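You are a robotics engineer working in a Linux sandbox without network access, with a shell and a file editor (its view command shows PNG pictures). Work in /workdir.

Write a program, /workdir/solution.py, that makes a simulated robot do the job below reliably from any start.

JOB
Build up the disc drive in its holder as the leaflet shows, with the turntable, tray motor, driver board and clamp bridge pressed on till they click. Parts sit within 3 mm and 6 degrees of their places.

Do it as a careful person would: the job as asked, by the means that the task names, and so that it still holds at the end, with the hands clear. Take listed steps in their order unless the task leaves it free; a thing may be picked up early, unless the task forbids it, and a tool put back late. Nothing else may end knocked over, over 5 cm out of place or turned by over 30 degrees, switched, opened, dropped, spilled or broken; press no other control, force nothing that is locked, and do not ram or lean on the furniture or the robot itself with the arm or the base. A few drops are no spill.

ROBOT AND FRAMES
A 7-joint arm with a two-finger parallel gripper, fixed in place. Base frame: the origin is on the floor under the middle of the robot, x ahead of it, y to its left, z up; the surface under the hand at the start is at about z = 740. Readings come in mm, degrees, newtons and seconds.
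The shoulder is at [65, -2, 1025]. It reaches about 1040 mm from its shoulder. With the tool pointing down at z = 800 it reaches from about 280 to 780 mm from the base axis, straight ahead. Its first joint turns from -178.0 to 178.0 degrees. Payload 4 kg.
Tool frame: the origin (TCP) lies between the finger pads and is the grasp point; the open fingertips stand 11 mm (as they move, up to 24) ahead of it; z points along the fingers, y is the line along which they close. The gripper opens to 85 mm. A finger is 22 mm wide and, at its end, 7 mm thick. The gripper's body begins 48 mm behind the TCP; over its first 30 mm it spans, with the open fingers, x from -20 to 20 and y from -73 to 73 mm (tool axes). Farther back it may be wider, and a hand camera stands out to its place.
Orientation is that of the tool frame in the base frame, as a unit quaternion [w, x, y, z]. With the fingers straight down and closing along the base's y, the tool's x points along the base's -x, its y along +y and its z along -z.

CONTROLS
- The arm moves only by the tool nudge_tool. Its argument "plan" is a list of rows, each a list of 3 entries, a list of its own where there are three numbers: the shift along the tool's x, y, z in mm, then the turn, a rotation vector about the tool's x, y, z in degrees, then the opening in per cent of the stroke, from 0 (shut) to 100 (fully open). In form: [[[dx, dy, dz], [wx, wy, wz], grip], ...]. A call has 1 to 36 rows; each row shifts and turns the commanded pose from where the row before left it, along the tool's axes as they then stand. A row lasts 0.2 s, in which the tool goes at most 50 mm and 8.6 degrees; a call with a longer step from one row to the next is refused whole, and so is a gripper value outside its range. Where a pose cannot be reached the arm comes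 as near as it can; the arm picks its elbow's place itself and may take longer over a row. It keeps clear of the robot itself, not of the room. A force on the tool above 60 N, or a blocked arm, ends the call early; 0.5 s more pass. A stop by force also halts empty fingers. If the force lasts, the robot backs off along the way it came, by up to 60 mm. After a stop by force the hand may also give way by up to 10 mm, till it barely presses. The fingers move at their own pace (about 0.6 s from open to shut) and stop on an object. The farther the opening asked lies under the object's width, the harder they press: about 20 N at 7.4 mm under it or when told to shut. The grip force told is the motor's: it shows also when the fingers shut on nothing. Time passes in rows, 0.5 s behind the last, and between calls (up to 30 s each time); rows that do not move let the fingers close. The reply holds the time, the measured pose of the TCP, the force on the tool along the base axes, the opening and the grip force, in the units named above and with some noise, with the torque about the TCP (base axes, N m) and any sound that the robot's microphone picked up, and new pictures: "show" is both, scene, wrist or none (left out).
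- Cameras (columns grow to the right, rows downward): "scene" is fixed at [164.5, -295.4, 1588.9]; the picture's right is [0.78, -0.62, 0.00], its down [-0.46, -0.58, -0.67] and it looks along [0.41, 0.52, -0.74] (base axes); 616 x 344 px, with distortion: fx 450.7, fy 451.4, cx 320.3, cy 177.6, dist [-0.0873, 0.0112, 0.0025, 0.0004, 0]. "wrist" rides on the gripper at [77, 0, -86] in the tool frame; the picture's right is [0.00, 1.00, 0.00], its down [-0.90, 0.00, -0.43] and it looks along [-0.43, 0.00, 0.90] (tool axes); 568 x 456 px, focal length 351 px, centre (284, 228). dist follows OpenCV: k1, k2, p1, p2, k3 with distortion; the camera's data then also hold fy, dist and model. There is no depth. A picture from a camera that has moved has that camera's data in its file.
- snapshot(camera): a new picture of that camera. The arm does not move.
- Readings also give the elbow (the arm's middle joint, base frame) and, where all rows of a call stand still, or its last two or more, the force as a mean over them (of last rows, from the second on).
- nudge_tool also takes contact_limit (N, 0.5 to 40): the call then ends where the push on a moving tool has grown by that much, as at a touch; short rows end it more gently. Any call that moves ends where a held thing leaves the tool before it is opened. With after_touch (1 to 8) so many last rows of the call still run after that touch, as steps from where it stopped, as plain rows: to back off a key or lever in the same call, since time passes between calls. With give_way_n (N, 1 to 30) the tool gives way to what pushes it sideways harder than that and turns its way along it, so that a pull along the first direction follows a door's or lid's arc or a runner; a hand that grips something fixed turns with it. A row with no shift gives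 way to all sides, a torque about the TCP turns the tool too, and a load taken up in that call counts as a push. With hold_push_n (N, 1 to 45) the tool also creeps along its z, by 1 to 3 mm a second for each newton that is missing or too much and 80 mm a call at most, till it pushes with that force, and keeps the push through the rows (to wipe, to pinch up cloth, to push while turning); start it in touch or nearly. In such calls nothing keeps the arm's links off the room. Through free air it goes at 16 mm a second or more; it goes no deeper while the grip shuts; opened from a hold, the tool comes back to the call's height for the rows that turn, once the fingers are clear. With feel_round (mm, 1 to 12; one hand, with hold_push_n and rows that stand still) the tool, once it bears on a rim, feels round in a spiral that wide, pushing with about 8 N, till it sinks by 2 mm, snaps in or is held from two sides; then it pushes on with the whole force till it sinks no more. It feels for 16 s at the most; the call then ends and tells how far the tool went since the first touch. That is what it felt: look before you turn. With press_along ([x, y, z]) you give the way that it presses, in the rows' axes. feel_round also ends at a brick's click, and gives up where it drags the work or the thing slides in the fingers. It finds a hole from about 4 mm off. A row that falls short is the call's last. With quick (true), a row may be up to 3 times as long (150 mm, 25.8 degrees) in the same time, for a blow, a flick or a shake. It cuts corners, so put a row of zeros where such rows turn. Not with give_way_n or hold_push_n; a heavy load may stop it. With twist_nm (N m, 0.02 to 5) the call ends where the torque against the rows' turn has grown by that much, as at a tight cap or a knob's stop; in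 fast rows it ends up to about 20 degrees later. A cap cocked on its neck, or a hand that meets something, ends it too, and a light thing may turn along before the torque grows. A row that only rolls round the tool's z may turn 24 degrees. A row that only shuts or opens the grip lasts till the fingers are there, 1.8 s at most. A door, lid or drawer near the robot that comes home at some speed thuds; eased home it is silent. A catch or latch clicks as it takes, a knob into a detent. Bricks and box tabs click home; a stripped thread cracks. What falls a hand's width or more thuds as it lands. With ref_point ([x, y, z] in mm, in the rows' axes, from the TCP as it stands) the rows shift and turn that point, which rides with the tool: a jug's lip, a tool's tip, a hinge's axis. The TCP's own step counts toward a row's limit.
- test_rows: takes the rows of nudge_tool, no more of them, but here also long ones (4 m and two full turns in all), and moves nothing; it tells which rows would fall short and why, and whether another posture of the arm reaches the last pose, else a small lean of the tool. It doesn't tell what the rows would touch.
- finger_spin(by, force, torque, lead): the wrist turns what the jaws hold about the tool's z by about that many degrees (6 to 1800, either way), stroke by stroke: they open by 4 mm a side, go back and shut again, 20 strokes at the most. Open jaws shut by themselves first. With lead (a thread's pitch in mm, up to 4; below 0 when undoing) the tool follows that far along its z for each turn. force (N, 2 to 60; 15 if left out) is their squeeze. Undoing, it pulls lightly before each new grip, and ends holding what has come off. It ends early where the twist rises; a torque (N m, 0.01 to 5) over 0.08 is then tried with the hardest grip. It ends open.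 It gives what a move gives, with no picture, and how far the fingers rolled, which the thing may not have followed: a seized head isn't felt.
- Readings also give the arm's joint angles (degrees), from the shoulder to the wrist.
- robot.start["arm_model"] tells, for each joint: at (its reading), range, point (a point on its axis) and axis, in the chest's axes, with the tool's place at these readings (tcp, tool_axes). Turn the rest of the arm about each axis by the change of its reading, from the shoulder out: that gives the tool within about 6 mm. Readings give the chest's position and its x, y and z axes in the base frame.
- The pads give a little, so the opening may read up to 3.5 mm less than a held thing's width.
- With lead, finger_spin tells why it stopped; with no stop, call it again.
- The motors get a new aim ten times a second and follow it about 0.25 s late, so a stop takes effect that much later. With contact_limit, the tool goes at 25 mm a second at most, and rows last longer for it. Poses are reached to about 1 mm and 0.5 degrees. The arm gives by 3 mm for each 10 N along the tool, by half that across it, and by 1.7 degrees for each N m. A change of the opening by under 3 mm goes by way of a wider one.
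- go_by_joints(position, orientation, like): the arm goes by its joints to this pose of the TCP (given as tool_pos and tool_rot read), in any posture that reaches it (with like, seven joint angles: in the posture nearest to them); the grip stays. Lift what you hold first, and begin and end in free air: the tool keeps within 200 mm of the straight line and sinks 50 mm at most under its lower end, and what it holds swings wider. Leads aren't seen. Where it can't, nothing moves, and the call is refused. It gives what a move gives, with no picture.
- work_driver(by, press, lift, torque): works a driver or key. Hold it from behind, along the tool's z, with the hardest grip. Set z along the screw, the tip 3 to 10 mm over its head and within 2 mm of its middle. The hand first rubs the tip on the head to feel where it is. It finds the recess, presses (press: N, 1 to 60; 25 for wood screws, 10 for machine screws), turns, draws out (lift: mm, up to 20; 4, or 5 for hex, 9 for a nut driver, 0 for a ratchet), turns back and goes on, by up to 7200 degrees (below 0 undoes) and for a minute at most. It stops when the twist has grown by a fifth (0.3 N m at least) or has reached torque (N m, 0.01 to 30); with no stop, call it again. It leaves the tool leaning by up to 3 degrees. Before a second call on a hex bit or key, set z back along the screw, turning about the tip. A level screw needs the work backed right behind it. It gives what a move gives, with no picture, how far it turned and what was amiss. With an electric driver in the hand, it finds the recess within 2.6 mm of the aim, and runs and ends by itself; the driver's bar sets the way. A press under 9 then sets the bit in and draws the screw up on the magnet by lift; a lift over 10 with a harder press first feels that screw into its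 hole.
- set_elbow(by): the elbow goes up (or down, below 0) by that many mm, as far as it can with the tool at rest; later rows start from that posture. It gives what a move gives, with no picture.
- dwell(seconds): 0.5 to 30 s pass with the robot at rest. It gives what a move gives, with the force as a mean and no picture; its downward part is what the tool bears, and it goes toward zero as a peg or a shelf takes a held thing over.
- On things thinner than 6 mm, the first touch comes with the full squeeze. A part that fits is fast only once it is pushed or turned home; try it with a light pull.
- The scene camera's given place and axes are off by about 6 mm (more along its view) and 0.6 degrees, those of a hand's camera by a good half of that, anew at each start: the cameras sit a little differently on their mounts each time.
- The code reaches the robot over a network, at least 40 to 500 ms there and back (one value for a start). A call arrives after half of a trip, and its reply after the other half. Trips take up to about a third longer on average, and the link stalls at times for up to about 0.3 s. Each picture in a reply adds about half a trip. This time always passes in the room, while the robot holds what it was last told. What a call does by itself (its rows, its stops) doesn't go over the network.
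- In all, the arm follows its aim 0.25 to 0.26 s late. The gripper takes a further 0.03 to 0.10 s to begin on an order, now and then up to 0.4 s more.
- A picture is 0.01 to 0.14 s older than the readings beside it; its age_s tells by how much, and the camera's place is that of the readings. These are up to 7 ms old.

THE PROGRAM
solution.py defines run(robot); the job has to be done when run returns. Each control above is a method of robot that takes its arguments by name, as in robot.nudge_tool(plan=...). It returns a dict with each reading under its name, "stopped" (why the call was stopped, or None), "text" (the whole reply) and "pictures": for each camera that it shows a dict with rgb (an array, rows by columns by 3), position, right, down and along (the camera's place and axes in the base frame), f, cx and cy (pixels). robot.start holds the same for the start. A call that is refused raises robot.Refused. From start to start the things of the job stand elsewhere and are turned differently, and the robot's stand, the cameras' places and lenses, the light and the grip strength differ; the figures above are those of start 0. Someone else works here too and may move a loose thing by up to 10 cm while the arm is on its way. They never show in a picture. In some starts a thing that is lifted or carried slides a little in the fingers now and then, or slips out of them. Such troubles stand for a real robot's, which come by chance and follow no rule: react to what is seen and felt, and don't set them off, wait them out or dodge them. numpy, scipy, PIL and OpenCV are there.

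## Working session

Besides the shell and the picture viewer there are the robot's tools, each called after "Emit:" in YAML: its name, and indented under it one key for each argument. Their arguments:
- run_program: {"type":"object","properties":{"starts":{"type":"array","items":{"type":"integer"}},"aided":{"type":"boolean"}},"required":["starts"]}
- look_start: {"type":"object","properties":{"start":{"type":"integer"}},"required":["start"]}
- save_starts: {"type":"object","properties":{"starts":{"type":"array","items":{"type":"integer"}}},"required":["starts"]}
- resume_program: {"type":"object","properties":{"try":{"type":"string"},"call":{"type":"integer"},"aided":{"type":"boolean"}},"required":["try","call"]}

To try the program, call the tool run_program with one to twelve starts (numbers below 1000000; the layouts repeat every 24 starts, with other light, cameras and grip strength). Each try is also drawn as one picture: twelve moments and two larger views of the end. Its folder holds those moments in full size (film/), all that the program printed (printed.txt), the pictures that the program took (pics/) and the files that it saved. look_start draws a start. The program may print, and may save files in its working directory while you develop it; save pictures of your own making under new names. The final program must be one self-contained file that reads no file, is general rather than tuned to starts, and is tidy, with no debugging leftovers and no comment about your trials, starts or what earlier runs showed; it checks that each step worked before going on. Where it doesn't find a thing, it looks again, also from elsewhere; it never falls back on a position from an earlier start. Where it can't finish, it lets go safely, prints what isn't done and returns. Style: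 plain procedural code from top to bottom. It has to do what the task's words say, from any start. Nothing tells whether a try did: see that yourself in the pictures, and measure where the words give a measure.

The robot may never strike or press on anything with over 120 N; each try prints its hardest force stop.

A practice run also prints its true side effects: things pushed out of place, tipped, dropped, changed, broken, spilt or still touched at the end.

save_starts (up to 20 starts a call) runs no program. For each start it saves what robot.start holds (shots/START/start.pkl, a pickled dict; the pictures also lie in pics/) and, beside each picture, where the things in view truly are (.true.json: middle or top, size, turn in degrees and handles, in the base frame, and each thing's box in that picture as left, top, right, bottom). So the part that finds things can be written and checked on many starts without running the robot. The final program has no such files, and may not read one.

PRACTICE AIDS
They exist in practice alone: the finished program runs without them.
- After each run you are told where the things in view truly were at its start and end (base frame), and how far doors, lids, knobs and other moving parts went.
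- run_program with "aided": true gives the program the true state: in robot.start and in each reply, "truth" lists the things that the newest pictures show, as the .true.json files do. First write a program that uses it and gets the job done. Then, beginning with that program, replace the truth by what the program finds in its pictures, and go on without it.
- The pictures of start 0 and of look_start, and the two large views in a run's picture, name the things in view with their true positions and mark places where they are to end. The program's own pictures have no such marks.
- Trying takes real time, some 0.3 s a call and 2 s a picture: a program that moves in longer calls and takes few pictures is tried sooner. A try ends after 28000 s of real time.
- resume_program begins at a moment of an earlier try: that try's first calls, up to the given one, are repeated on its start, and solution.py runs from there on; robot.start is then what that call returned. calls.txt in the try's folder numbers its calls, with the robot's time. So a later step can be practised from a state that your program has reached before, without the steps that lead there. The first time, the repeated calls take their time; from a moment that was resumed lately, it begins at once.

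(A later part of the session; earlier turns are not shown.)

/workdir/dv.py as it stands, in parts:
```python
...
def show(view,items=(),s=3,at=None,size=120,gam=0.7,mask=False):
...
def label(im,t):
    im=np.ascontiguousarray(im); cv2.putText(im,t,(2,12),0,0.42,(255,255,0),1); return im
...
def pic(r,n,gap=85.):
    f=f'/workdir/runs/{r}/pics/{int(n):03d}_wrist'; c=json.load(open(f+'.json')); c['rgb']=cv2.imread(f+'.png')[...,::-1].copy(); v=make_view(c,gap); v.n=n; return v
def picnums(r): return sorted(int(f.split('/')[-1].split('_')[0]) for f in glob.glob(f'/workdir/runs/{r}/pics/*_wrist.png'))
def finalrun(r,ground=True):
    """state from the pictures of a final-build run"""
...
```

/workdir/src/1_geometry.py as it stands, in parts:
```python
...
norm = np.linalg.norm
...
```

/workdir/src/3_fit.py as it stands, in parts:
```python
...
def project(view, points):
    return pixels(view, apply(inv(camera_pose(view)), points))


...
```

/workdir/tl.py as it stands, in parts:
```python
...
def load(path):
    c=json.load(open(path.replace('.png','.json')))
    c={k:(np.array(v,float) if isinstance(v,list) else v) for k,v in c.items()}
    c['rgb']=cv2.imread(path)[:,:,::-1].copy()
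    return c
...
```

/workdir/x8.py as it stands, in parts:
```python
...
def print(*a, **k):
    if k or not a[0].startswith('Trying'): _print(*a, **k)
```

Emit:
run_program:
  starts: [150,168,169,170,171,172,173,174,175,176,177,181]

```text
start 150: the program ran to its end; ended at 726 s after 346 calls; force stops 0; side effects: none; picture: runs/049_start150/film.png
truly, at the start (base frame, mm): orange damper middle [864.0, 39.0, 745.0], turned -85.0 degrees; orange damper middle [574.0, 56.0, 753.0], turned 37.0 degrees; blue damper middle [413.0, 131.0, 745.0], turned -49.0 degrees; blue damper middle [445.0, 238.0, 745.0], turned -28.0 degrees; motor deck middle [507.0, 427.0, 764.0], turned 70.0 degrees; guide rod middle [442.0, 326.0, 742.0], turned -64.0 degrees; guide rod middle [668.0, 367.0, 742.0], turned 116.0 degrees; laser sled middle [432.0, 0.0, 748.0], turned -162.0 degrees; large gear middle [702.0, 226.0, 746.0], turned -13.0 degrees; double gear middle [745.0, 59.0, 749.0], turned 127.0 degrees; disc clamper middle [630.0, 85.0, 757.0], turned -84.0 degrees; turntable middle [673.0, -102.0, 746.0], turned -89.0 degrees; tray motor middle [435.0, 282.0, 750.0], turned 92.0 degrees; driver board middle [680.0, -12.0, 762.0], turned -90.0 degrees; clamp bridge middle [616.0, 456.0, 762.0], turned -100.0 degrees; red plug middle [475.0, -156.0, 746.0], turned 90.0 degrees
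truly, at the end (base frame, mm): motor deck middle [594.0, 251.0, 768.0], turned -90.0 degrees; guide rod middle [614.0, 268.0, 767.0], turned -90.0 degrees; guide rod middle [614.0, 234.0, 767.0], turned 90.0 degrees; laser sled middle [614.0, 251.0, 771.0], turned -90.0 degrees; large gear middle [512.0, 220.0, 754.0], turned -24.0 degrees; double gear middle [512.0, 247.0, 757.0], turned -143.0 degrees; disc clamper middle [565.0, 250.0, 795.0], turned -94.0 degrees; tray motor middle [512.0, 270.0, 758.0], turned 153.0 degrees; driver board middle [512.0, 295.0, 762.0], turned -90.0 degrees; clamp bridge middle [566.0, 250.0, 792.0], turned -90.0 degrees; drive frame middle [570.0, 250.0, 770.0], turned -90.0 degrees; parts board middle [595.0, 44.0, 751.0], turned -90.0 degrees; parts board middle [552.0, 467.0, 749.0], turned -100.0 degrees; disc drive leaflet middle [860.0, 318.0, 873.0], turned -85.0 degrees; orange plug middle [598.0, -140.0, 746.0], turned 90.0 degrees; green plug middle [557.0, -152.0, 746.0], turned 90.0 degrees
The drive is built up.

start 168: the program ran to its end; ended at 950 s after 384 calls; force stops 0; side effects: none; picture: runs/049_start168/film.png
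truly, at the start (base frame, mm): orange damper middle [366.0, 367.0, 745.0], turned -132.0 degrees; orange damper middle [753.0, 100.0, 745.0], turned 79.0 degrees; blue damper middle [428.0, 175.0, 745.0], turned 175.0 degrees; blue damper middle [403.0, 135.0, 745.0], turned 7.0 degrees; motor deck middle [568.0, 535.0, 765.0], turned 90.0 degrees; guide rod middle [682.0, 85.0, 750.0], turned -68.0 degrees; laser sled middle [603.0, 204.0, 751.0], turned -169.0 degrees; large gear middle [766.0, 5.0, 746.0], turned -49.0 degrees; double gear middle [518.0, 95.0, 757.0], turned 18.0 degrees; disc clamper middle [535.0, 185.0, 757.0], turned 103.0 degrees; turntable middle [737.0, 305.0, 746.0], turned 114.0 degrees; tray motor middle [464.0, 15.0, 753.0], turned 93.0 degrees; driver board middle [680.0, 38.0, 762.0], turned -90.0 degrees; clamp bridge middle [678.0, 492.0, 762.0], turned -90.0 degrees; white plug middle [516.0, -92.0, 746.0], turned 90.0 degrees; green plug middle [557.0, -102.0, 746.0], turned 90.0 degrees
truly, at the end (base frame, mm): motor deck middle [594.0, 300.0, 768.0], turned -90.0 degrees; guide rod middle [614.0, 317.0, 767.0], turned -90.0 degrees; guide rod middle [614.0, 283.0, 767.0], turned -90.0 degrees; laser sled middle [614.0, 300.0, 771.0], turned -90.0 degrees; large gear middle [512.0, 270.0, 754.0], turned -39.0 degrees; double gear middle [512.0, 297.0, 757.0], turned 18.0 degrees; disc clamper middle [566.0, 301.0, 795.0], turned 84.0 degrees; turntable middle [566.0, 301.0, 777.0], turned 125.0 degrees; tray motor middle [512.0, 320.0, 758.0], turned -174.0 degrees; driver board middle [512.0, 345.0, 762.0], turned -90.0 degrees; clamp bridge middle [566.0, 300.0, 792.0], turned -90.0 degrees; drive frame middle [570.0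, 300.0, 770.0], turned -90.0 degrees; parts board middle [594.0, 96.0, 751.0], turned -90.0 degrees; parts board middle [613.0, 492.0, 749.0], turned -90.0 degrees; disc drive leaflet middle [884.0, 314.0, 873.0], turned -88.0 degrees; orange plug middle [598.0, -90.0, 746.0], turned 90.0 degrees
The drive is built up.

start 169: the program ran to its end; ended at 844 s after 385 calls; force stops 0; side effects: none; picture: runs/049_start169/film.png
truly, at the start (base frame, mm): orange damper middle [430.0, 167.0, 745.0], turned -74.0 degrees; orange damper middle [884.0, -5.0, 745.0], turned -45.0 degrees; blue damper middle [591.0, 54.0, 753.0], turned 55.0 degrees; blue damper middle [536.0, 178.0, 745.0], turned -94.0 degrees; motor deck middle [557.0, 495.0, 767.0], turned 105.0 degrees; guide rod middle [703.0, -33.0, 742.0], turned 136.0 degrees; guide rod middle [654.0, 126.0, 750.0], turned 98.0 degrees; laser sled middle [875.0, 57.0, 748.0], turned 82.0 degrees; large gear middle [503.0, 335.0, 746.0], turned -100.0 degrees; double gear middle [482.0, -47.0, 749.0], turned 53.0 degrees; disc clamper middle [637.0, -34.0, 749.0], turned -63.0 degrees; turntable middle [484.0, 178.0, 746.0], turned -26.0 degrees; tray motor middle [757.0, 101.0, 757.0], turned -90.0 degrees; driver board middle [780.0, 38.0, 762.0], turned -90.0 degrees; clamp bridge middle [667.0, 476.0, 762.0], turned -118.0 degrees; parts board middle [610.0, 507.0, 749.0], turned -118.0 degrees
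truly, at the end (base frame, mm): motor deck middle [695.0, 299.0, 768.0], turned -90.0 degrees; guide rod middle [715.0, 316.0, 767.0], turned 90.0 degrees; guide rod middle [715.0, 282.0, 767.0], turned 90.0 degrees; laser sled middle [715.0, 299.0, 771.0], turned -90.0 degrees; large gear middle [612.0, 270.0, 754.0], turned -100.0 degrees; double gear middle [612.0, 297.0, 757.0], turned 153.0 degrees; disc clamper middle [666.0, 300.0, 795.0], turned -64.0 degrees; tray motor middle [612.0, 320.0, 758.0], turned -69.0 degrees; driver board middle [612.0, 345.0, 762.0], turned -90.0 degrees; clamp bridge middle [666.0, 300.0, 792.0], turned -90.0 degrees; drive frame middle [670.0, 300.0, 770.0], turned -90.0 degrees; parts board middle [695.0, 95.0, 751.0], turned -90.0 degrees; parts board middle [610.0, 507.0, 749.0], turned -118.0 degrees; disc drive leaflet middle [972.0, 344.0, 873.0], turned -95.0 degrees
The drive is built up.

start 170: the program ran to its end; ended at 754 s after 357 calls; force stops 0; side effects: none; picture: runs/049_start170/film.png
truly, at the start (base frame, mm): orange damper middle [653.0, -40.0, 753.0], turned -48.0 degrees; orange damper middle [711.0, -192.0, 745.0], turned -39.0 degrees; blue damper middle [421.0, 61.0, 745.0], turned -159.0 degrees; blue damper middle [593.0, 6.0, 753.0], turned -164.0 degrees; motor deck middle [481.0, 402.0, 761.0], turned 118.0 degrees; guide rod middle [541.0, -174.0, 747.0], turned -12.0 degrees; guide rod middle [564.0, -78.0, 750.0], turned 99.0 degrees; laser sled middle [741.0, 157.0, 748.0], turned 108.0 degrees; large gear middle [434.0, 133.0, 746.0], turned 4.0 degrees; double gear middle [418.0, -101.0, 749.0], turned 97.0 degrees; disc clamper middle [438.0, -22.0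, 749.0], turned -59.0 degrees; turntable middle [528.0, 52.0, 746.0], turned -95.0 degrees; tray motor middle [627.0, 25.0, 757.0], turned -176.0 degrees; driver board middle [708.0, -116.0, 762.0], turned -88.0 degrees; clamp bridge middle [609.0, 397.0, 762.0], turned -64.0 degrees; parts board middle [550.0, 369.0, 749.0], turned -64.0 degrees
truly, at the end (base frame, mm): motor deck middle [594.0, 151.0, 768.0], turned -90.0 degrees; guide rod middle [614.0, 134.0, 767.0], turned 89.0 degrees; guide rod middle [614.0, 168.0, 767.0], turned 90.0 degrees; laser sled middle [613.0, 151.0, 771.0], turned -90.0 degrees; large gear middle [511.0, 121.0, 754.0], turned -6.0 degrees; double gear middle [511.0, 147.0, 757.0], turned -162.0 degrees; disc clamper middle [565.0, 150.0, 795.0], turned -59.0 degrees; tray motor middle [512.0, 170.0, 758.0], turned -87.0 degrees; driver board middle [512.0, 195.0, 762.0], turned -90.0 degrees; clamp bridge middle [566.0, 151.0, 792.0], turned -90.0 degrees; drive frame middle [570.0, 151.0, 770.0], turned -90.0 degrees; parts board middle [621.0, -62.0, 751.0], turned -88.0 degrees; parts board middle [550.0, 369.0, 749.0], turned -64.0 degrees; disc drive leaflet middle [887.0, 164.0, 873.0], turned -91.0 degrees; orange plug middle [598.0, -240.0, 746.0], turned 90.0 degrees; white plug middle [516.0, -242.0, 746.0], turned 90.0 degrees
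Trying again: the blue damper is no longer where it was seen
The drive is built up.

start 171: the program ran to its end; ended at 786 s after 393 calls; force stops 0; side effects: none; picture: runs/049_start171/film.png
truly, at the start (base frame, mm): orange damper middle [426.0, 177.0, 745.0], turned -114.0 degrees; orange damper middle [451.0, -105.0, 745.0], turned 96.0 degrees; blue damper middle [789.0, -30.0, 745.0], turned 104.0 degrees; blue damper middle [644.0, 52.0, 753.0], turned -61.0 degrees; motor deck middle [385.0, 425.0, 759.0], turned -173.0 degrees; guide rod middle [737.0, 171.0, 742.0], turned -112.0 degrees; guide rod middle [440.0, 43.0, 742.0], turned 135.0 degrees; laser sled middle [619.0, -125.0, 752.0], turned 178.0 degrees; large gear middle [372.0, -11.0, 746.0], turned 32.0 degrees; double gear middle [395.0, 272.0, 749.0], turned -176.0 degrees; disc clamper middle [743.0, 225.0, 749.0], turned -135.0 degrees; turntable middle [689.0, -99.0, 746.0], turned 148.0 degrees; tray motor middle [748.0, 110.0, 750.0], turned -64.0 degrees; driver board middle [680.0, -12.0, 762.0], turned -90.0 degrees; clamp bridge middle [583.0, 466.0, 762.0], turned -88.0 degrees; parts board middle [595.0, 45.0, 751.0], turned -90.0 degrees
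truly, at the end (base frame, mm): motor deck middle [595.0, 250.0, 768.0], turned -90.0 degrees; guide rod middle [615.0, 267.0, 767.0], turned -90.0 degrees; guide rod middle [615.0, 233.0, 767.0], turned 90.0 degrees; laser sled middle [615.0, 250.0, 771.0], turned -89.0 degrees; large gear middle [512.0, 220.0, 754.0], turned 42.0 degrees; double gear middle [512.0, 247.0, 757.0], turned -164.0 degrees; disc clamper middle [566.0, 250.0, 795.0], turned -164.0 degrees; tray motor middle [512.0, 270.0, 758.0], turned -22.0 degrees; driver board middle [512.0, 295.0, 762.0], turned -89.0 degrees; clamp bridge middle [566.0, 250.0, 792.0], turned -90.0 degrees; drive frame middle [570.0, 250.0, 770.0], turned -90.0 degrees; parts board middle [595.0, 45.0, 751.0], turned -90.0 degrees; parts board middle [518.0, 464.0, 749.0], turned -88.0 degrees; disc drive leaflet middle [886.0, 262.0, 873.0], turned -90.0 degrees; orange plug middle [595.0, -140.0, 746.0], turned 88.0 degrees; white plug middle [516.0, -142.0, 746.0], turned 90.0 degrees
Trying again: a move ended early (stopped in row 14: the held thing left the tool; the commanded pose is now the measured one)
The drive is built up.

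start 172: the program ran to its end; ended at 895 s after 391 calls; force stops 0; side effects: none; picture: runs/049_start172/film.png
truly, at the start (base frame, mm): orange damper middle [584.0, 391.0, 748.0], turned 37.0 degrees; orange damper middle [360.0, 97.0, 745.0], turned -50.0 degrees; blue damper middle [431.0, 69.0, 745.0], turned 78.0 degrees; blue damper middle [450.0, 242.0, 745.0], turned 133.0 degrees; motor deck middle [530.0, 528.0, 755.0], turned -62.0 degrees; guide rod middle [490.0, 306.0, 742.0], turned 56.0 degrees; laser sled middle [805.0, -13.0, 748.0], turned 50.0 degrees; large gear middle [776.0, 347.0, 746.0], turned 153.0 degrees; double gear middle [731.0, 120.0, 757.0], turned -128.0 degrees; disc clamper middle [421.0, 190.0, 749.0], turned -108.0 degrees; turntable middle [651.0, -61.0, 752.0], turned 64.0 degrees; tray motor middle [652.0, 85.0, 757.0], turned 51.0 degrees; driver board middle [730.0, 38.0, 762.0], turned -90.0 degrees; red plug middle [525.0, -106.0, 746.0], turned 90.0 degrees; white plug middle [566.0, -92.0, 746.0], turned 90.0 degrees; green plug middle [607.0, -102.0, 746.0], turned 90.0 degrees
truly, at the end (base frame, mm): motor deck middle [645.0, 300.0, 768.0], turned -90.0 degrees; guide rod middle [664.0, 284.0, 767.0], turned 90.0 degrees; guide rod middle [665.0, 317.0, 767.0], turned 90.0 degrees; laser sled middle [665.0, 301.0, 771.0], turned -91.0 degrees; large gear middle [562.0, 270.0, 754.0], turned 153.0 degrees; double gear middle [562.0, 297.0, 757.0], turned -138.0 degrees; disc clamper middle [616.0, 300.0, 795.0], turned -128.0 degrees; tray motor middle [562.0, 319.0, 758.0], turned 131.0 degrees; driver board middle [562.0, 345.0, 762.0], turned -89.0 degrees; clamp bridge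 middle [616.0, 300.0, 792.0], turned -90.0 degrees; drive frame middle [620.0, 300.0, 770.0], turned -90.0 degrees; parts board middle [645.0, 96.0, 751.0], turned -90.0 degrees; parts board middle [680.0, 515.0, 749.0], turned -91.0 degrees; disc drive leaflet middle [934.0, 302.0, 873.0], turned -90.0 degrees; orange plug middle [644.0, -86.0, 746.0], turned 85.0 degrees; white plug middle [566.0, -92.0, 746.0], turned 90.0 degrees
Trying again: a move ended early (stopped in row 12: the held thing left the tool; the commanded pose is now the measured one)
The drive is built up.

start 173: the program ran to its end; ended at 830 s after 390 calls; force stops 0; side effects: none; picture: runs/049_start173/film.png
truly, at the start (base frame, mm): orange damper middle [610.0, 51.0, 753.0], turned -98.0 degrees; orange damper middle [700.0, 246.0, 745.0], turned -90.0 degrees; blue damper middle [781.0, -95.0, 745.0], turned -11.0 degrees; blue damper middle [689.0, -81.0, 745.0], turned -23.0 degrees; motor deck middle [523.0, 430.0, 764.0], turned 166.0 degrees; guide rod middle [584.0, -118.0, 742.0], turned 137.0 degrees; guide rod middle [339.0, 98.0, 742.0], turned 40.0 degrees; laser sled middle [371.0, -59.0, 748.0], turned 119.0 degrees; large gear middle [336.0, 139.0, 746.0], turned -32.0 degrees; double gear middle [409.0, 122.0, 749.0], turned 164.0 degrees; disc clamper middle [655.0, 65.0, 757.0], turned -25.0 degrees; turntable middle [785.0, 7.0, 746.0], turned 152.0 degrees; tray motor middle [502.0, 157.0, 754.0], turned 63.0 degrees; driver board middle [686.0, 2.0, 762.0], turned -89.0 degrees; clamp bridge middle [630.0, 499.0, 762.0], turned -78.0 degrees; red plug middle [475.0, -156.0, 746.0], turned 90.0 degrees
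truly, at the end (base frame, mm): motor deck middle [595.0, 250.0, 768.0], turned -90.0 degrees; guide rod middle [615.0, 267.0, 767.0], turned -90.0 degrees; guide rod middle [615.0, 232.0, 767.0], turned 90.0 degrees; laser sled middle [616.0, 249.0, 771.0], turned -90.0 degrees; large gear middle [512.0, 220.0, 754.0], turned -21.0 degrees; double gear middle [513.0, 247.0, 757.0], turned -126.0 degrees; disc clamper middle [566.0, 250.0, 795.0], turned -75.0 degrees; turntable middle [567.0, 250.0, 777.0], turned -88.0 degrees; tray motor middle [512.0, 270.0, 758.0], turned -142.0 degrees; driver board middle [512.0, 295.0, 762.0], turned -90.0 degrees; clamp bridge middle [566.0, 250.0, 792.0], turned -90.0 degrees; drive frame middle [570.0, 250.0, 770.0], turned -90.0 degrees; parts board middle [599.0, 57.0, 751.0], turned -89.0 degrees; disc drive leaflet middle [850.0, 266.0, 873.0], turned -88.0 degrees; parts board middle [567.0, 486.0, 749.0], turned -78.0 degrees; orange plug middle [598.0, -140.0, 746.0], turned 90.0 degrees
Trying again: the blue damper is no longer where it was seen
The drive is built up.

start 174: the program ran to its end; ended at 827 s after 374 calls; force stops 0; side effects: none; picture: runs/049_start174/film.png
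truly, at the start (base frame, mm): orange damper middle [864.0, 39.0, 745.0], turned -85.0 degrees; orange damper middle [574.0, 56.0, 753.0], turned 37.0 degrees; blue damper middle [413.0, 131.0, 745.0], turned -49.0 degrees; blue damper middle [445.0, 238.0, 745.0], turned -28.0 degrees; motor deck middle [507.0, 427.0, 764.0], turned 70.0 degrees; guide rod middle [442.0, 326.0, 742.0], turned -64.0 degrees; guide rod middle [668.0, 367.0, 742.0], turned 116.0 degrees; laser sled middle [432.0, 0.0, 748.0], turned -162.0 degrees; large gear middle [702.0, 226.0, 746.0], turned -13.0 degrees; double gear middle [745.0, 59.0, 749.0], turned 127.0 degrees; disc clamper middle [630.0, 85.0, 757.0], turned -84.0 degrees; turntable middle [673.0, -102.0, 746.0], turned -89.0 degrees; tray motor middle [435.0, 282.0, 750.0], turned 92.0 degrees; driver board middle [680.0, -12.0, 762.0], turned -90.0 degrees; clamp bridge middle [616.0, 456.0, 762.0], turned -100.0 degrees; drive frame middle [570.0, 250.0, 770.0], turned -90.0 degrees
truly, at the end (base frame, mm): motor deck middle [594.0, 251.0, 768.0], turned -90.0 degrees; guide rod middle [615.0, 268.0, 767.0], turned -90.0 degrees; guide rod middle [614.0, 234.0, 767.0], turned 90.0 degrees; laser sled middle [615.0, 252.0, 771.0], turned -90.0 degrees; large gear middle [512.0, 221.0, 754.0], turned 7.0 degrees; double gear middle [512.0, 248.0, 757.0], turned 177.0 degrees; disc clamper middle [566.0, 251.0, 795.0], turned -93.0 degrees; tray motor middle [512.0, 270.0, 758.0], turned 151.0 degrees; driver board middle [512.0, 295.0, 762.0], turned -90.0 degrees; clamp bridge middle [566.0, 251.0, 792.0], turned -90.0 degrees; drive frame middle [570.0, 251.0, 770.0], turned -90.0 degrees; parts board middle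 [595.0, 46.0, 751.0], turned -90.0 degrees; parts board middle [552.0, 467.0, 749.0], turned -100.0 degrees; disc drive leaflet middle [860.0, 318.0, 873.0], turned -85.0 degrees; orange plug middle [598.0, -140.0, 746.0], turned 90.0 degrees; white plug middle [516.0, -142.0, 746.0], turned 90.0 degrees
The drive is built up.

start 175: the program ran to its end; ended at 881 s after 410 calls; force stops 0; side effects: none; picture: runs/049_start175/film.png
truly, at the start (base frame, mm): orange damper middle [441.0, -11.0, 745.0], turned -41.0 degrees; orange damper middle [618.0, -177.0, 745.0], turned 11.0 degrees; blue damper middle [655.0, -249.0, 745.0], turned -10.0 degrees; blue damper middle [789.0, -79.0, 745.0], turned 16.0 degrees; motor deck middle [534.0, 395.0, 764.0], turned 113.0 degrees; guide rod middle [752.0, 23.0, 742.0], turned -31.0 degrees; guide rod middle [544.0, -67.0, 750.0], turned 178.0 degrees; laser sled middle [415.0, 48.0, 748.0], turned 79.0 degrees; large gear middle [521.0, -154.0, 753.0], turned 29.0 degrees; double gear middle [368.0, 210.0, 749.0], turned 60.0 degrees; disc clamper middle [749.0, 157.0, 749.0], turned -68.0 degrees; turntable middle [522.0, 44.0, 752.0], turned -179.0 degrees; tray motor middle [697.0, 139.0, 750.0], turned -160.0 degrees; driver board middle [680.0, -112.0, 762.0], turned -90.0 degrees; clamp bridge middle [693.0, 347.0, 762.0], turned -91.0 degrees; drive frame middle [570.0, 150.0, 770.0], turned -90.0 degrees
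truly, at the end (base frame, mm): motor deck middle [595.0, 151.0, 768.0], turned -90.0 degrees; guide rod middle [615.0, 168.0, 767.0], turned -90.0 degrees; guide rod middle [615.0, 134.0, 767.0], turned -90.0 degrees; laser sled middle [614.0, 151.0, 771.0], turned -91.0 degrees; large gear middle [512.0, 120.0, 754.0], turned 133.0 degrees; double gear middle [512.0, 147.0, 757.0], turned 71.0 degrees; disc clamper middle [567.0, 149.0, 795.0], turned -108.0 degrees; tray motor middle [512.0, 170.0, 758.0], turned -78.0 degrees; driver board middle [512.0, 195.0, 762.0], turned -90.0 degrees; clamp bridge middle [566.0, 150.0, 792.0], turned -90.0 degrees; drive frame middle [570.0, 150.0, 770.0], turned -90.0 degrees; parts board middle [595.0, -55.0, 751.0], turned -90.0 degrees; parts board middle [628.0, 348.0, 749.0], turned -91.0 degrees; disc drive leaflet middle [887.0, 262.0, 873.0], turned -89.0 degrees; orange plug middle [598.0, -240.0, 746.0], turned 90.0 degrees; white plug middle [516.0, -242.0, 746.0], turned 90.0 degrees
Trying again: the blue damper has turned in the fingers
Trying again: a move ended early (stopped in row 16: the held thing left the tool; the commanded pose is now the measured one)
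The drive is built up.

start 176: the program ran to its end; ended at 1017 s after 439 calls; force stops 0; side effects: none; picture: runs/049_start176/film.png
truly, at the start (base frame, mm): orange damper middle [555.0, -101.0, 753.0], turned -96.0 degrees; orange damper middle [713.0, -158.0, 747.0], turned 179.0 degrees; blue damper middle [437.0, -36.0, 745.0], turned 73.0 degrees; blue damper middle [662.0, -79.0, 753.0], turned 12.0 degrees; motor deck middle [415.0, 370.0, 762.0], turned 93.0 degrees; guide rod middle [703.0, 246.0, 742.0], turned -99.0 degrees; guide rod middle [442.0, -14.0, 742.0], turned -157.0 degrees; laser sled middle [428.0, 127.0, 747.0], turned 75.0 degrees; large gear middle [417.0, -122.0, 746.0], turned 127.0 degrees; double gear middle [372.0, 122.0, 749.0], turned 86.0 degrees; disc clamper middle [578.0, -231.0, 753.0], turned -114.0 degrees; turntable middle [747.0, -4.0, 746.0], turned 163.0 degrees; tray motor middle [450.0, -116.0, 750.0], turned -34.0 degrees; driver board middle [680.0, -112.0, 762.0], turned -90.0 degrees; clamp bridge middle [597.0, 365.0, 762.0], turned -86.0 degrees; red plug middle [475.0, -256.0, 746.0], turned 90.0 degrees
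truly, at the end (base frame, mm): motor deck middle [594.0, 150.0, 768.0], turned -90.0 degrees; guide rod middle [614.0, 132.0, 767.0], turned -90.0 degrees; guide rod middle [615.0, 167.0, 767.0], turned -90.0 degrees; laser sled middle [614.0, 149.0, 771.0], turned -89.0 degrees; large gear middle [512.0, 120.0, 754.0], turned 157.0 degrees; double gear middle [512.0, 147.0, 757.0], turned 156.0 degrees; disc clamper middle [565.0, 151.0, 795.0], turned 3.0 degrees; tray motor middle [512.0, 170.0, 758.0], turned 85.0 degrees; driver board middle [512.0, 195.0, 762.0], turned -89.0 degrees; clamp bridge middle [566.0, 150.0, 792.0], turned -90.0 degrees; drive frame middle [570.0, 150.0, 770.0], turned -90.0 degrees; parts board middle [595.0, -55.0, 751.0], turned -90.0 degrees; parts board middle [532.0, 361.0, 749.0], turned -86.0 degrees; disc drive leaflet middle [883.0, 126.0, 873.0], turned -89.0 degrees; white plug middle [516.0, -242.0, 746.0], turned 90.0 degrees; green plug middle [557.0, -253.0, 746.0], turned 106.0 degrees
The drive is built up.

start 177: the program ran to its end; ended at 854 s after 391 calls; force stops 0; side effects: none; picture: runs/049_start177/film.png
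truly, at the start (base frame, mm): orange damper middle [474.0, 201.0, 745.0], turned -123.0 degrees; orange damper middle [755.0, 194.0, 745.0], turned -56.0 degrees; blue damper middle [688.0, -7.0, 753.0], turned 81.0 degrees; blue damper middle [657.0, 53.0, 747.0], turned 180.0 degrees; motor deck middle [431.0, 394.0, 754.0], turned 144.0 degrees; guide rod middle [654.0, -182.0, 742.0], turned -95.0 degrees; guide rod middle [514.0, -97.0, 742.0], turned -172.0 degrees; laser sled middle [402.0, 27.0, 748.0], turned 95.0 degrees; large gear middle [411.0, -61.0, 746.0], turned 70.0 degrees; double gear middle [845.0, -178.0, 749.0], turned -135.0 degrees; disc clamper middle [457.0, 42.0, 749.0], turned -109.0 degrees; turntable middle [774.0, 84.0, 746.0], turned 112.0 degrees; tray motor middle [413.0, 88.0, 750.0], turned -4.0 degrees; driver board middle [730.0, -112.0, 762.0], turned -90.0 degrees; clamp bridge middle [643.0, 326.0, 762.0], turned -111.0 degrees; red plug middle [525.0, -256.0, 746.0], turned 90.0 degrees
truly, at the end (base frame, mm): motor deck middle [645.0, 151.0, 768.0], turned -90.0 degrees; guide rod middle [665.0, 168.0, 767.0], turned -90.0 degrees; guide rod middle [665.0, 134.0, 767.0], turned 90.0 degrees; laser sled middle [665.0, 151.0, 771.0], turned -90.0 degrees; large gear middle [562.0, 120.0, 754.0], turned 86.0 degrees; double gear middle [562.0, 147.0, 757.0], turned -156.0 degrees; disc clamper middle [616.0, 150.0, 795.0], turned -119.0 degrees; tray motor middle [562.0, 170.0, 758.0], turned 77.0 degrees; driver board middle [562.0, 195.0, 762.0], turned -89.0 degrees; clamp bridge middle [616.0, 150.0, 792.0], turned -90.0 degrees; drive frame middle [620.0, 150.0, 770.0], turned -90.0 degrees; parts board middle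 [645.0, -55.0, 751.0], turned -90.0 degrees; parts board middle [583.0, 349.0, 749.0], turned -111.0 degrees; disc drive leaflet middle [936.0, 114.0, 873.0], turned -90.0 degrees; orange plug middle [648.0, -240.0, 746.0], turned 90.0 degrees; white plug middle [566.0, -242.0, 746.0], turned 90.0 degrees
Trying again: the guide rod is not between the fingers
The drive is built up.

start 181: the program ran to its end; ended at 1036 s after 417 calls; force stops 0; side effects: none; picture: runs/049_start181/film.png
truly, at the start (base frame, mm): orange damper middle [763.0, -127.0, 745.0], turned -37.0 degrees; blue damper middle [662.0, -117.0, 745.0], turned 89.0 degrees; motor deck middle [594.0, 480.0, 761.0], turned -6.0 degrees; guide rod middle [715.0, -173.0, 742.0], turned -12.0 degrees; guide rod middle [504.0, 3.0, 742.0], turned 175.0 degrees; laser sled middle [538.0, -167.0, 748.0], turned 98.0 degrees; large gear middle [788.0, 288.0, 746.0], turned 88.0 degrees; double gear middle [536.0, 273.0, 749.0], turned 76.0 degrees; turntable middle [455.0, 95.0, 746.0], turned -28.0 degrees; tray motor middle [633.0, 16.0, 757.0], turned 63.0 degrees; driver board middle [803.0, -47.0, 762.0], turned -91.0 degrees; clamp bridge middle [754.0, 442.0, 762.0], turned -81.0 degrees; red plug middle [575.0, -206.0, 746.0], turned 90.0 degrees; white plug middle [616.0, -192.0, 746.0], turned 90.0 degrees; green plug middle [657.0, -202.0, 746.0], turned 90.0 degrees; orange plug middle [698.0, -190.0, 746.0], turned 90.0 degrees
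truly, at the end (base frame, mm): motor deck middle [695.0, 200.0, 768.0], turned -90.0 degrees; guide rod middle [715.0, 183.0, 767.0], turned 90.0 degrees; guide rod middle [715.0, 217.0, 767.0], turned 90.0 degrees; laser sled middle [714.0, 200.0, 771.0], turned -90.0 degrees; large gear middle [612.0, 170.0, 754.0], turned 79.0 degrees; double gear middle [612.0, 197.0, 757.0], turned 135.0 degrees; disc clamper middle [666.0, 199.0, 795.0], turned 59.0 degrees; tray motor middle [612.0, 220.0, 758.0], turned 154.0 degrees; driver board middle [612.0, 245.0, 762.0], turned -90.0 degrees; clamp bridge middle [666.0, 200.0, 792.0], turned 90.0 degrees; drive frame middle [670.0, 200.0, 770.0], turned -90.0 degrees; parts board middle [719.0, 11.0, 751.0], turned -91.0 degrees; parts board middle [690.0, 432.0, 749.0], turned -81.0 degrees; disc drive leaflet middle [978.0, 165.0, 873.0], turned -90.0 degrees; orange plug middle [698.0, -190.0, 746.0], turned 90.0 degrees; white plug middle [616.0, -192.0, 746.0], turned 90.0 degrees
Trying again: the blue damper is no longer where it was seen
The drive is built up.
```

View /workdir/runs/049_start176/film.png

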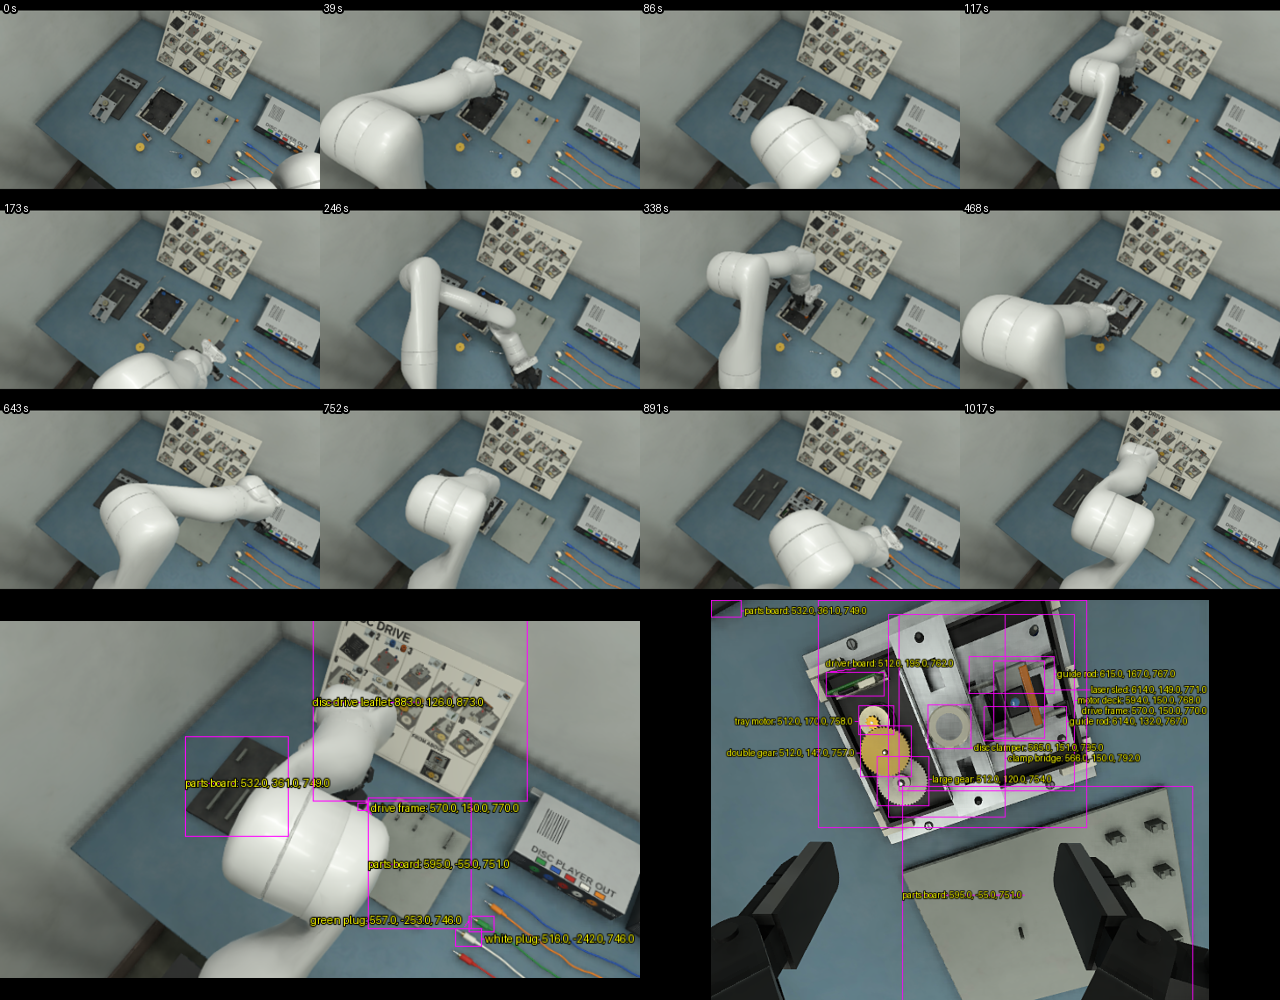

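```bash
cd /workdir && export OMP_NUM_THREADS=1 OPENBLAS_NUM_THREADS=1; cat > t75.py <<'E'
from dv import *
r='049_start176'; finalrun(r,False); m=np.array([565,-240,748.]); ims=[]
for n in picnums(r):
    if n<60 and n not in(21,): continue
    j=json.load(open(f'runs/{r}/pics/{n:03d}_wrist.json'))
    if norm(np.array(j['position'][:2])-m[:2])>200: continue
    v=pic(r,n); u=project(v,m)
    if 0<u[0]<568 and 0<u[1]<456:
        d=norm(v.given[:3,3]-m); ims.append(label(cv2.resize(show(v,at=m,size=min(330,int(150*351/d)),gam=.8,s=1),(300,300)),str(n)))
print(len(ims)); ims=ims[:1]+ims[-9:]; ims+=[ims[0]*0]*(10-len(ims))
cv2.imwrite('v/a.png',np.vstack([np.hstack(ims[:5]),np.hstack(ims[5:])])[...,::-1])
E
python t75.py; cat src/6_grip.py
```

```text
21
# ---------------------------------------------------------------- choosing a grip

COLLISION_COST, MARGIN_COSTS = 50.0, {0: 12.0, 1: 2.0, 2: 0.6, 3: 0.25, 6: 0.1}
PITCHES = (0, *(a * p for p in (8, 16, 25, 35, 45, 55, 65, 75, 85, 95, 105, 125, 145, 164, 179) for a in (1, -1)))
ROLLS = (0, 5, -5, 9, -9, 13, -13, 17, -17)
RELEASE_SPARE, SPARE_COSTS = 2.5, {6: 0, 3: 0.8, 1.6: 5}
CRAMPED, DRAG_LENGTH = 40.0, 25.0


def widened(heights):
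    """Layers of obstacles, as heights over the table: what is known to stand fast, then the given
    heights grown sideways by each of the margins."""
    layers = np.empty((*heights.shape, 1 + len(MARGIN_COSTS)), np.float16)
    layers[..., 0] = state.ground.heights - 1.5 - state.table_z
    for k, margin in enumerate(MARGIN_COSTS, 1):
        kernel = cv2.getStructuringElement(cv2.MORPH_ELLIPSE, (2 * margin + 1,) * 2)
        layers[..., k] = cv2.dilate(heights, kernel) - state.table_z
    return layers


def crowding(obstacles, points):
    """The cost of having points near or inside the obstacles."""
    inside = np.clip((on_grid(state.ground, obstacles, points) - (points[:, 2:] - state.table_z)) / 2, 0, 1)
    return np.sqrt(inside.sum(0)) @ [COLLISION_COST, *MARGIN_COSTS.values()]


def unknown_heights(part, views):
    """The height map, with all that the views show round a part and that is neither table nor board."""
    ground, middle = state.ground, apply(part.T, part.kind.model.middle)
    first = np.maximum(np.round(middle[:2] - 140 - ground.low).astype(int), 0)
    window = np.s_[first[1]:first[1] + 280, first[0]:first[0] + 280]
    grid = Record(low=ground.xy[window][0, 0], cell=ground.cell, xy=ground.xy[window])
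    floors = np.full(grid.xy.shape[:2], 'table')
    for fixture in state.boards:
        floors[from_above(fixture.kind.model, fixture.T, grid)[0] > 0] = fixture.kind.colour
    taken = np.zeros(floors.shape, bool)
    for floor, z in (('table', 3), ('grey', 11), ('black', 11)):
        strange, seen = np.ones(floors.shape), np.zeros(floors.shape)
        for view in views:
            clear = onto_grid(view, np.float32(without(view.clear, view, part, 3)), grid, state.table_z + z) > 0.99
            match = onto_grid(view, colour_map(view, floor), grid, state.table_z + z)
            strange, seen = np.where(clear, np.minimum(strange, 1 - match), strange), seen + clear
        level = ground.most[window] < state.table_z + z
        taken |= (floors == floor) & level & (strange > 0.7) & (seen > 0)
    taken = cv2.morphologyEx(np.uint8(taken), cv2.MORPH_OPEN, np.ones((2, 2)))
    wide = cv2.morphologyEx(taken, cv2.MORPH_CLOSE, np.ones((3, 3)))
    wide = cv2.morphologyEx(wide, cv2.MORPH_OPEN, np.ones((45, 45)))
    heights = ground.heights.copy()
    heights[window] = np.maximum(heights[window] + 20.0 * taken, (state.table_z + 60.0) * wide)
    return heights


def both_ways(thing, T):
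    """Poses that look the same as T, but for a turn about the thing's z."""
    if thing.turns is ROUND:
        level = unit(np.cross(UP, T[:3, 2])) if angle_between(T[:3, 2], UP) > 1 else T[:3, 1]
        T = T @ pose(R=rot(z=heading(level @ T[:3, :3]) - 90))
    return [T, T @ pose(2 * thing.model.middle, rot(y=180))][:2 if thing.reversible else 1]


def toward_corner(pitch):
    """How far off their middle pitched pads grip: they use their lower corners."""
    return np.clip(-0.2 * wrap(2 * pitch), -6, 6)


def tool_on(hold, depth, pitch, roll, aside, angle):
    """The tool's pose in the frame of the thing that it grips."""
    R = tool_turn(angle, hold.pitch + pitch, hold.roll + roll)
    depth -= (PAD_WIDTH / 2 - abs(toward_corner(pitch))) * abs(np.sin(np.radians(2 * pitch))) / 2
    return pose(hold.at - R @ [toward_corner(pitch) + aside, 0, fingertip(hold.width) - depth], R)


def manners(thing, seat):
    """All ways to set the pads on a thing, the best first: cost, number of the hold, depth, pitch, roll, aside.

    A thing that is held by its two ends cannot be seated.
    """
    rolls = ROLLS[:1 if thing.turns is ROUND else None if seat is None else 5 if thing is DRIVER_BOARD else 3]
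    found = []
    for number, hold in enumerate(thing.holds):
        if hold.roll and seat is not None:
            continue
        for (rank, depth), pitch, roll, aside in product(enumerate(hold.depths), PITCHES, rolls, hold.asides):
            too_shallow = rank > 1 and abs(pitch) > 30 and not hold.pitch
            if not too_shallow and not (hold.roll and pitch) and abs(toward_corner(pitch) + aside) <= max(hold.asides):
                cost = (0.01 if seat is None else 0.09) * abs(pitch) + 0.6 * abs(roll) + 0.4 * abs(aside)
                found.append((cost + 2.5 * number + 0.5 * rank, number, depth, pitch, roll, aside))
    return sorted(found)


@lru_cache(None)
def meets_own_part(name, number, *manner):
    """Whether the pads would strike other places of the thing that they are to grip."""
    thing = next(s.kind for s in STEPS if s.kind.name == name)
    hold = thing.holds[number]
    G = tool_on(hold, *manner)
    points = apply(G, pad_points(hold.width + 12, hold.width + 5) + [0, 0, 0.3])
    points = np.vstack([points, apply(G, [(x, y, fingertip(hold.width)) for x in (-11, 0, 11)
                                          for y in (-hold.width / 2 - 3, hold.width / 2 + 3)])])
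    return (cast(thing.model, points, -G[:3, 2]) < np.inf).any()


def stance_cost(T, obstacles, width, spare, limit):
    """The cost of having the tool here with `spare` between each pad and the thing; inf from the limit on."""
    lean = np.degrees(np.arccos(np.clip(-T[2, 2], -1, 1)))
    cost = 0.01 * lean + 6 * abs(T[2, 1]) + 0.002 * abs(wrap(heading(T[:3, 0]) - heading(T[:3, 3])))
    if lean < 60 and cost < limit and norm(wrist_of(T)) < REACH:
        cost += crowding(obstacles, apply(T, hand_points(width + 2 * spare, width)))
        if cost < limit and all(map(reachable, (T, shifted(T, UP * 35), at_travel_height(T)))):
            return cost
    return np.inf


def ends_at_seat(thing, hold, tools, seat, obstacles, limit):
    """For each way to have the tool on a thing: the cost of seating it, and its pose there."""
    ends = sorted(((stance_cost(T @ G, obstacles, hold.width, RELEASE_SPARE, limit), angle, T)
                   for T in both_ways(thing, seat) for angle, G in tools.items()), key=lambda end: end[0])
    best = {}
    for angle, G in tools.items():
        cost, other, T = next(end for end in ends if (end[1] - angle) % 360 in thing.turns)
        best[angle] = cost, T @ tools[other] @ inv(G)
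    return best


def tilt_of(thing, T):
    """How far a thing is tilted from the way it should rest."""
    tilt = angle_between(T[:3, 2], UP)
    return abs(90 - tilt) if thing is ROD else min(tilt, 180 - tilt) if thing.reversible else tilt


def tilt_cost(thing, tilt):
    """The cost of letting go of a tilted thing: small as long as it will fall onto its base."""
    points = thing.model.points
    base = points[points[:, 2] < 0.1, :2].max(0).min()
    steady = 20 if thing is ROD else heading((thing.model.middle[2], base))
    return np.interp(tilt, (0, steady - 15, steady - 2, steady + 2, 180), (0, 2, 5, 13, 26))


def end_aside(thing, width, G, obstacles):
    """The cost of setting a gripped thing down on the free spot, as level as can be, and its pose there."""
    best, hand = (np.inf, None), hand_points(width + 2 * RELEASE_SPARE, width)
    for pitch, turn in product(PITCHES[:13], (0, 80, -80)):
        tool = pose(R=tool_turn(heading(state.free_spot - SHOULDER) + turn, pitch))
        T = tool @ inv(G)
        cost = tilt_cost(thing, tilt_of(thing, T)) + 0.01 * abs(pitch) + 0.005 * abs(turn)
        if cost < best[0]:
            bottom = apply(T, thing.model.points)[:, 2].min()
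            drop = max(bottom + 0.5 - apply(tool, hand)[:, 2].min(), 0)
            T = shifted(T, state.free_spot - [*apply(T, thing.model.middle)[:2], bottom - drop])
            cost += 0.5 * drop + crowding(obstacles, apply(T @ G, hand))
            if cost < best[0] and reachable(T @ G) and reachable(at_travel_height(T @ G)):
                best = cost, T
    return best


def plan_grip(thing, place, obstacles, seat=None, limit=np.inf):
    """The cheapest way to grip a thing and bring it to a seat, or else to the free spot; None from the limit on."""
    best, fixed, starts = None, widened(state.ground.heights), both_ways(thing, place)
    for own, number, *manner in manners(thing, seat):
        if own >= limit:
            break
        hold = thing.holds[number]
        tools = {angle: tool_on(hold, *manner, angle) for angle in hold.angles
                 if not meets_own_part(thing.name, number, *manner, 0 if thing.turns is ROUND else angle)}
        if not any((T @ G)[2, 2] < -0.5 and norm(wrist_of(T @ G)) < REACH for T in starts for G in tools.values()):
            continue
        if seat is not None:
            ends = ends_at_seat(thing, hold, tools, seat, fixed, limit - own)
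        elif thing.turns is ROUND:
            cost, T = end_aside(thing, hold.width, tools[0], fixed)
            ends = {angle: (cost, T if T is None else T @ pose(R=rot(z=-angle))) for angle in tools}
        else:
            ends = {angle: end_aside(thing, hold.width, G, fixed) for angle, G in tools.items()}
        for (angle, G), T, (spare, extra) in product(tools.items(), starts, SPARE_COSTS.items()):
            failures = sum(is_near(T @ G, failed, 8, 25) for failed in state.failed_grips)
            cost = own + extra + ends[angle][0] + 4 * failures
            if cost < limit:
                cost += (1 + failures) * stance_cost(shifted(T @ G, UP * 0.8 * hold.flat), obstacles,
                                                     hold.width, spare, limit - cost)
            if cost < limit:
                limit = cost
                best = Record(cost=cost, kind=thing, width=hold.width, flat=hold.flat, spare=spare, roll=manner[2],
                              start=T @ G, in_hand=inv(G), at=apply(inv(G), hold.at), end=ends[angle][1],
                              to_seat=seat is not None)
    return best


def choose_grip(thing, part, seat):
    """A part goes straight to its seat if it can be gripped well for that; else it is first set down level."""
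    obstacles = widened(unknown_heights(part, part.views))
    direct = plan_grip(thing, part.T, obstacles, seat)
    if direct and thing is DRIVER_BOARD:
        return direct
    awkward = thing.step < 2 and thing is not ROD and tilt_of(thing, part.T) > 9
    direct_cost = direct.cost + 8 * awkward if direct else np.inf
    if direct_cost < 7:
        return direct
    level = levelled(thing, pose(state.free_spot, rot(z=heading(state.free_spot - SHOULDER)) @ thing.lying))
    later = plan_grip(thing, level, widened(state.ground.heights), seat)
    return plan_grip(thing, part.T, obstacles, limit=direct_cost - 3 - (later.cost if later else 0)) or direct


def plan_drag(part):
    """The cheapest way to set the shut fingertips on top of a part and draw it into the open."""
    obstacles, points = widened(unknown_heights(part, part.views)), apply(part.T, part.kind.model.points)
    top = points[points[:, 2] > points[:, 2].max() - 0.7].mean(0)

    def hand_cost(T):
        tried = sum(is_near(T, failed, 8, 25) for failed in state.failed_grips)
        return stance_cost(T, obstacles, 0, 0, np.inf) + 0.1 * norm(apply(T, UP * fingertip(0)) - top) + 8 * tried

    tools = [pose(top - R @ [x, y, fingertip(0)], R) for x, y in product((0, 8, -8), (0, 4, -4))
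             for R in (tool_turn(psi, pitch) for psi in range(0, 360, 20) for pitch in (0, 8, 16))]
    tools = sorted(tools, key=hand_cost)[:20]
    plans = []
    for angle in range(0, 360, 20):
        way = DRAG_LENGTH * rot(z=angle)[:, 0]
        rubbing = np.mean([crowding(obstacles, points[::4] + UP + t * way) for t in (0.3, 0.6, 1, 1.4)])
        for T in tools:
            passing = max(stance_cost(shifted(T, t * way), obstacles, 0, 0, np.inf) for t in (0.3, 0.6, 1))
            plans.append(Record(cost=hand_cost(T) + passing + rubbing, start=T, way=way))
    return min(plans, key=lambda plan: plan.cost)
```

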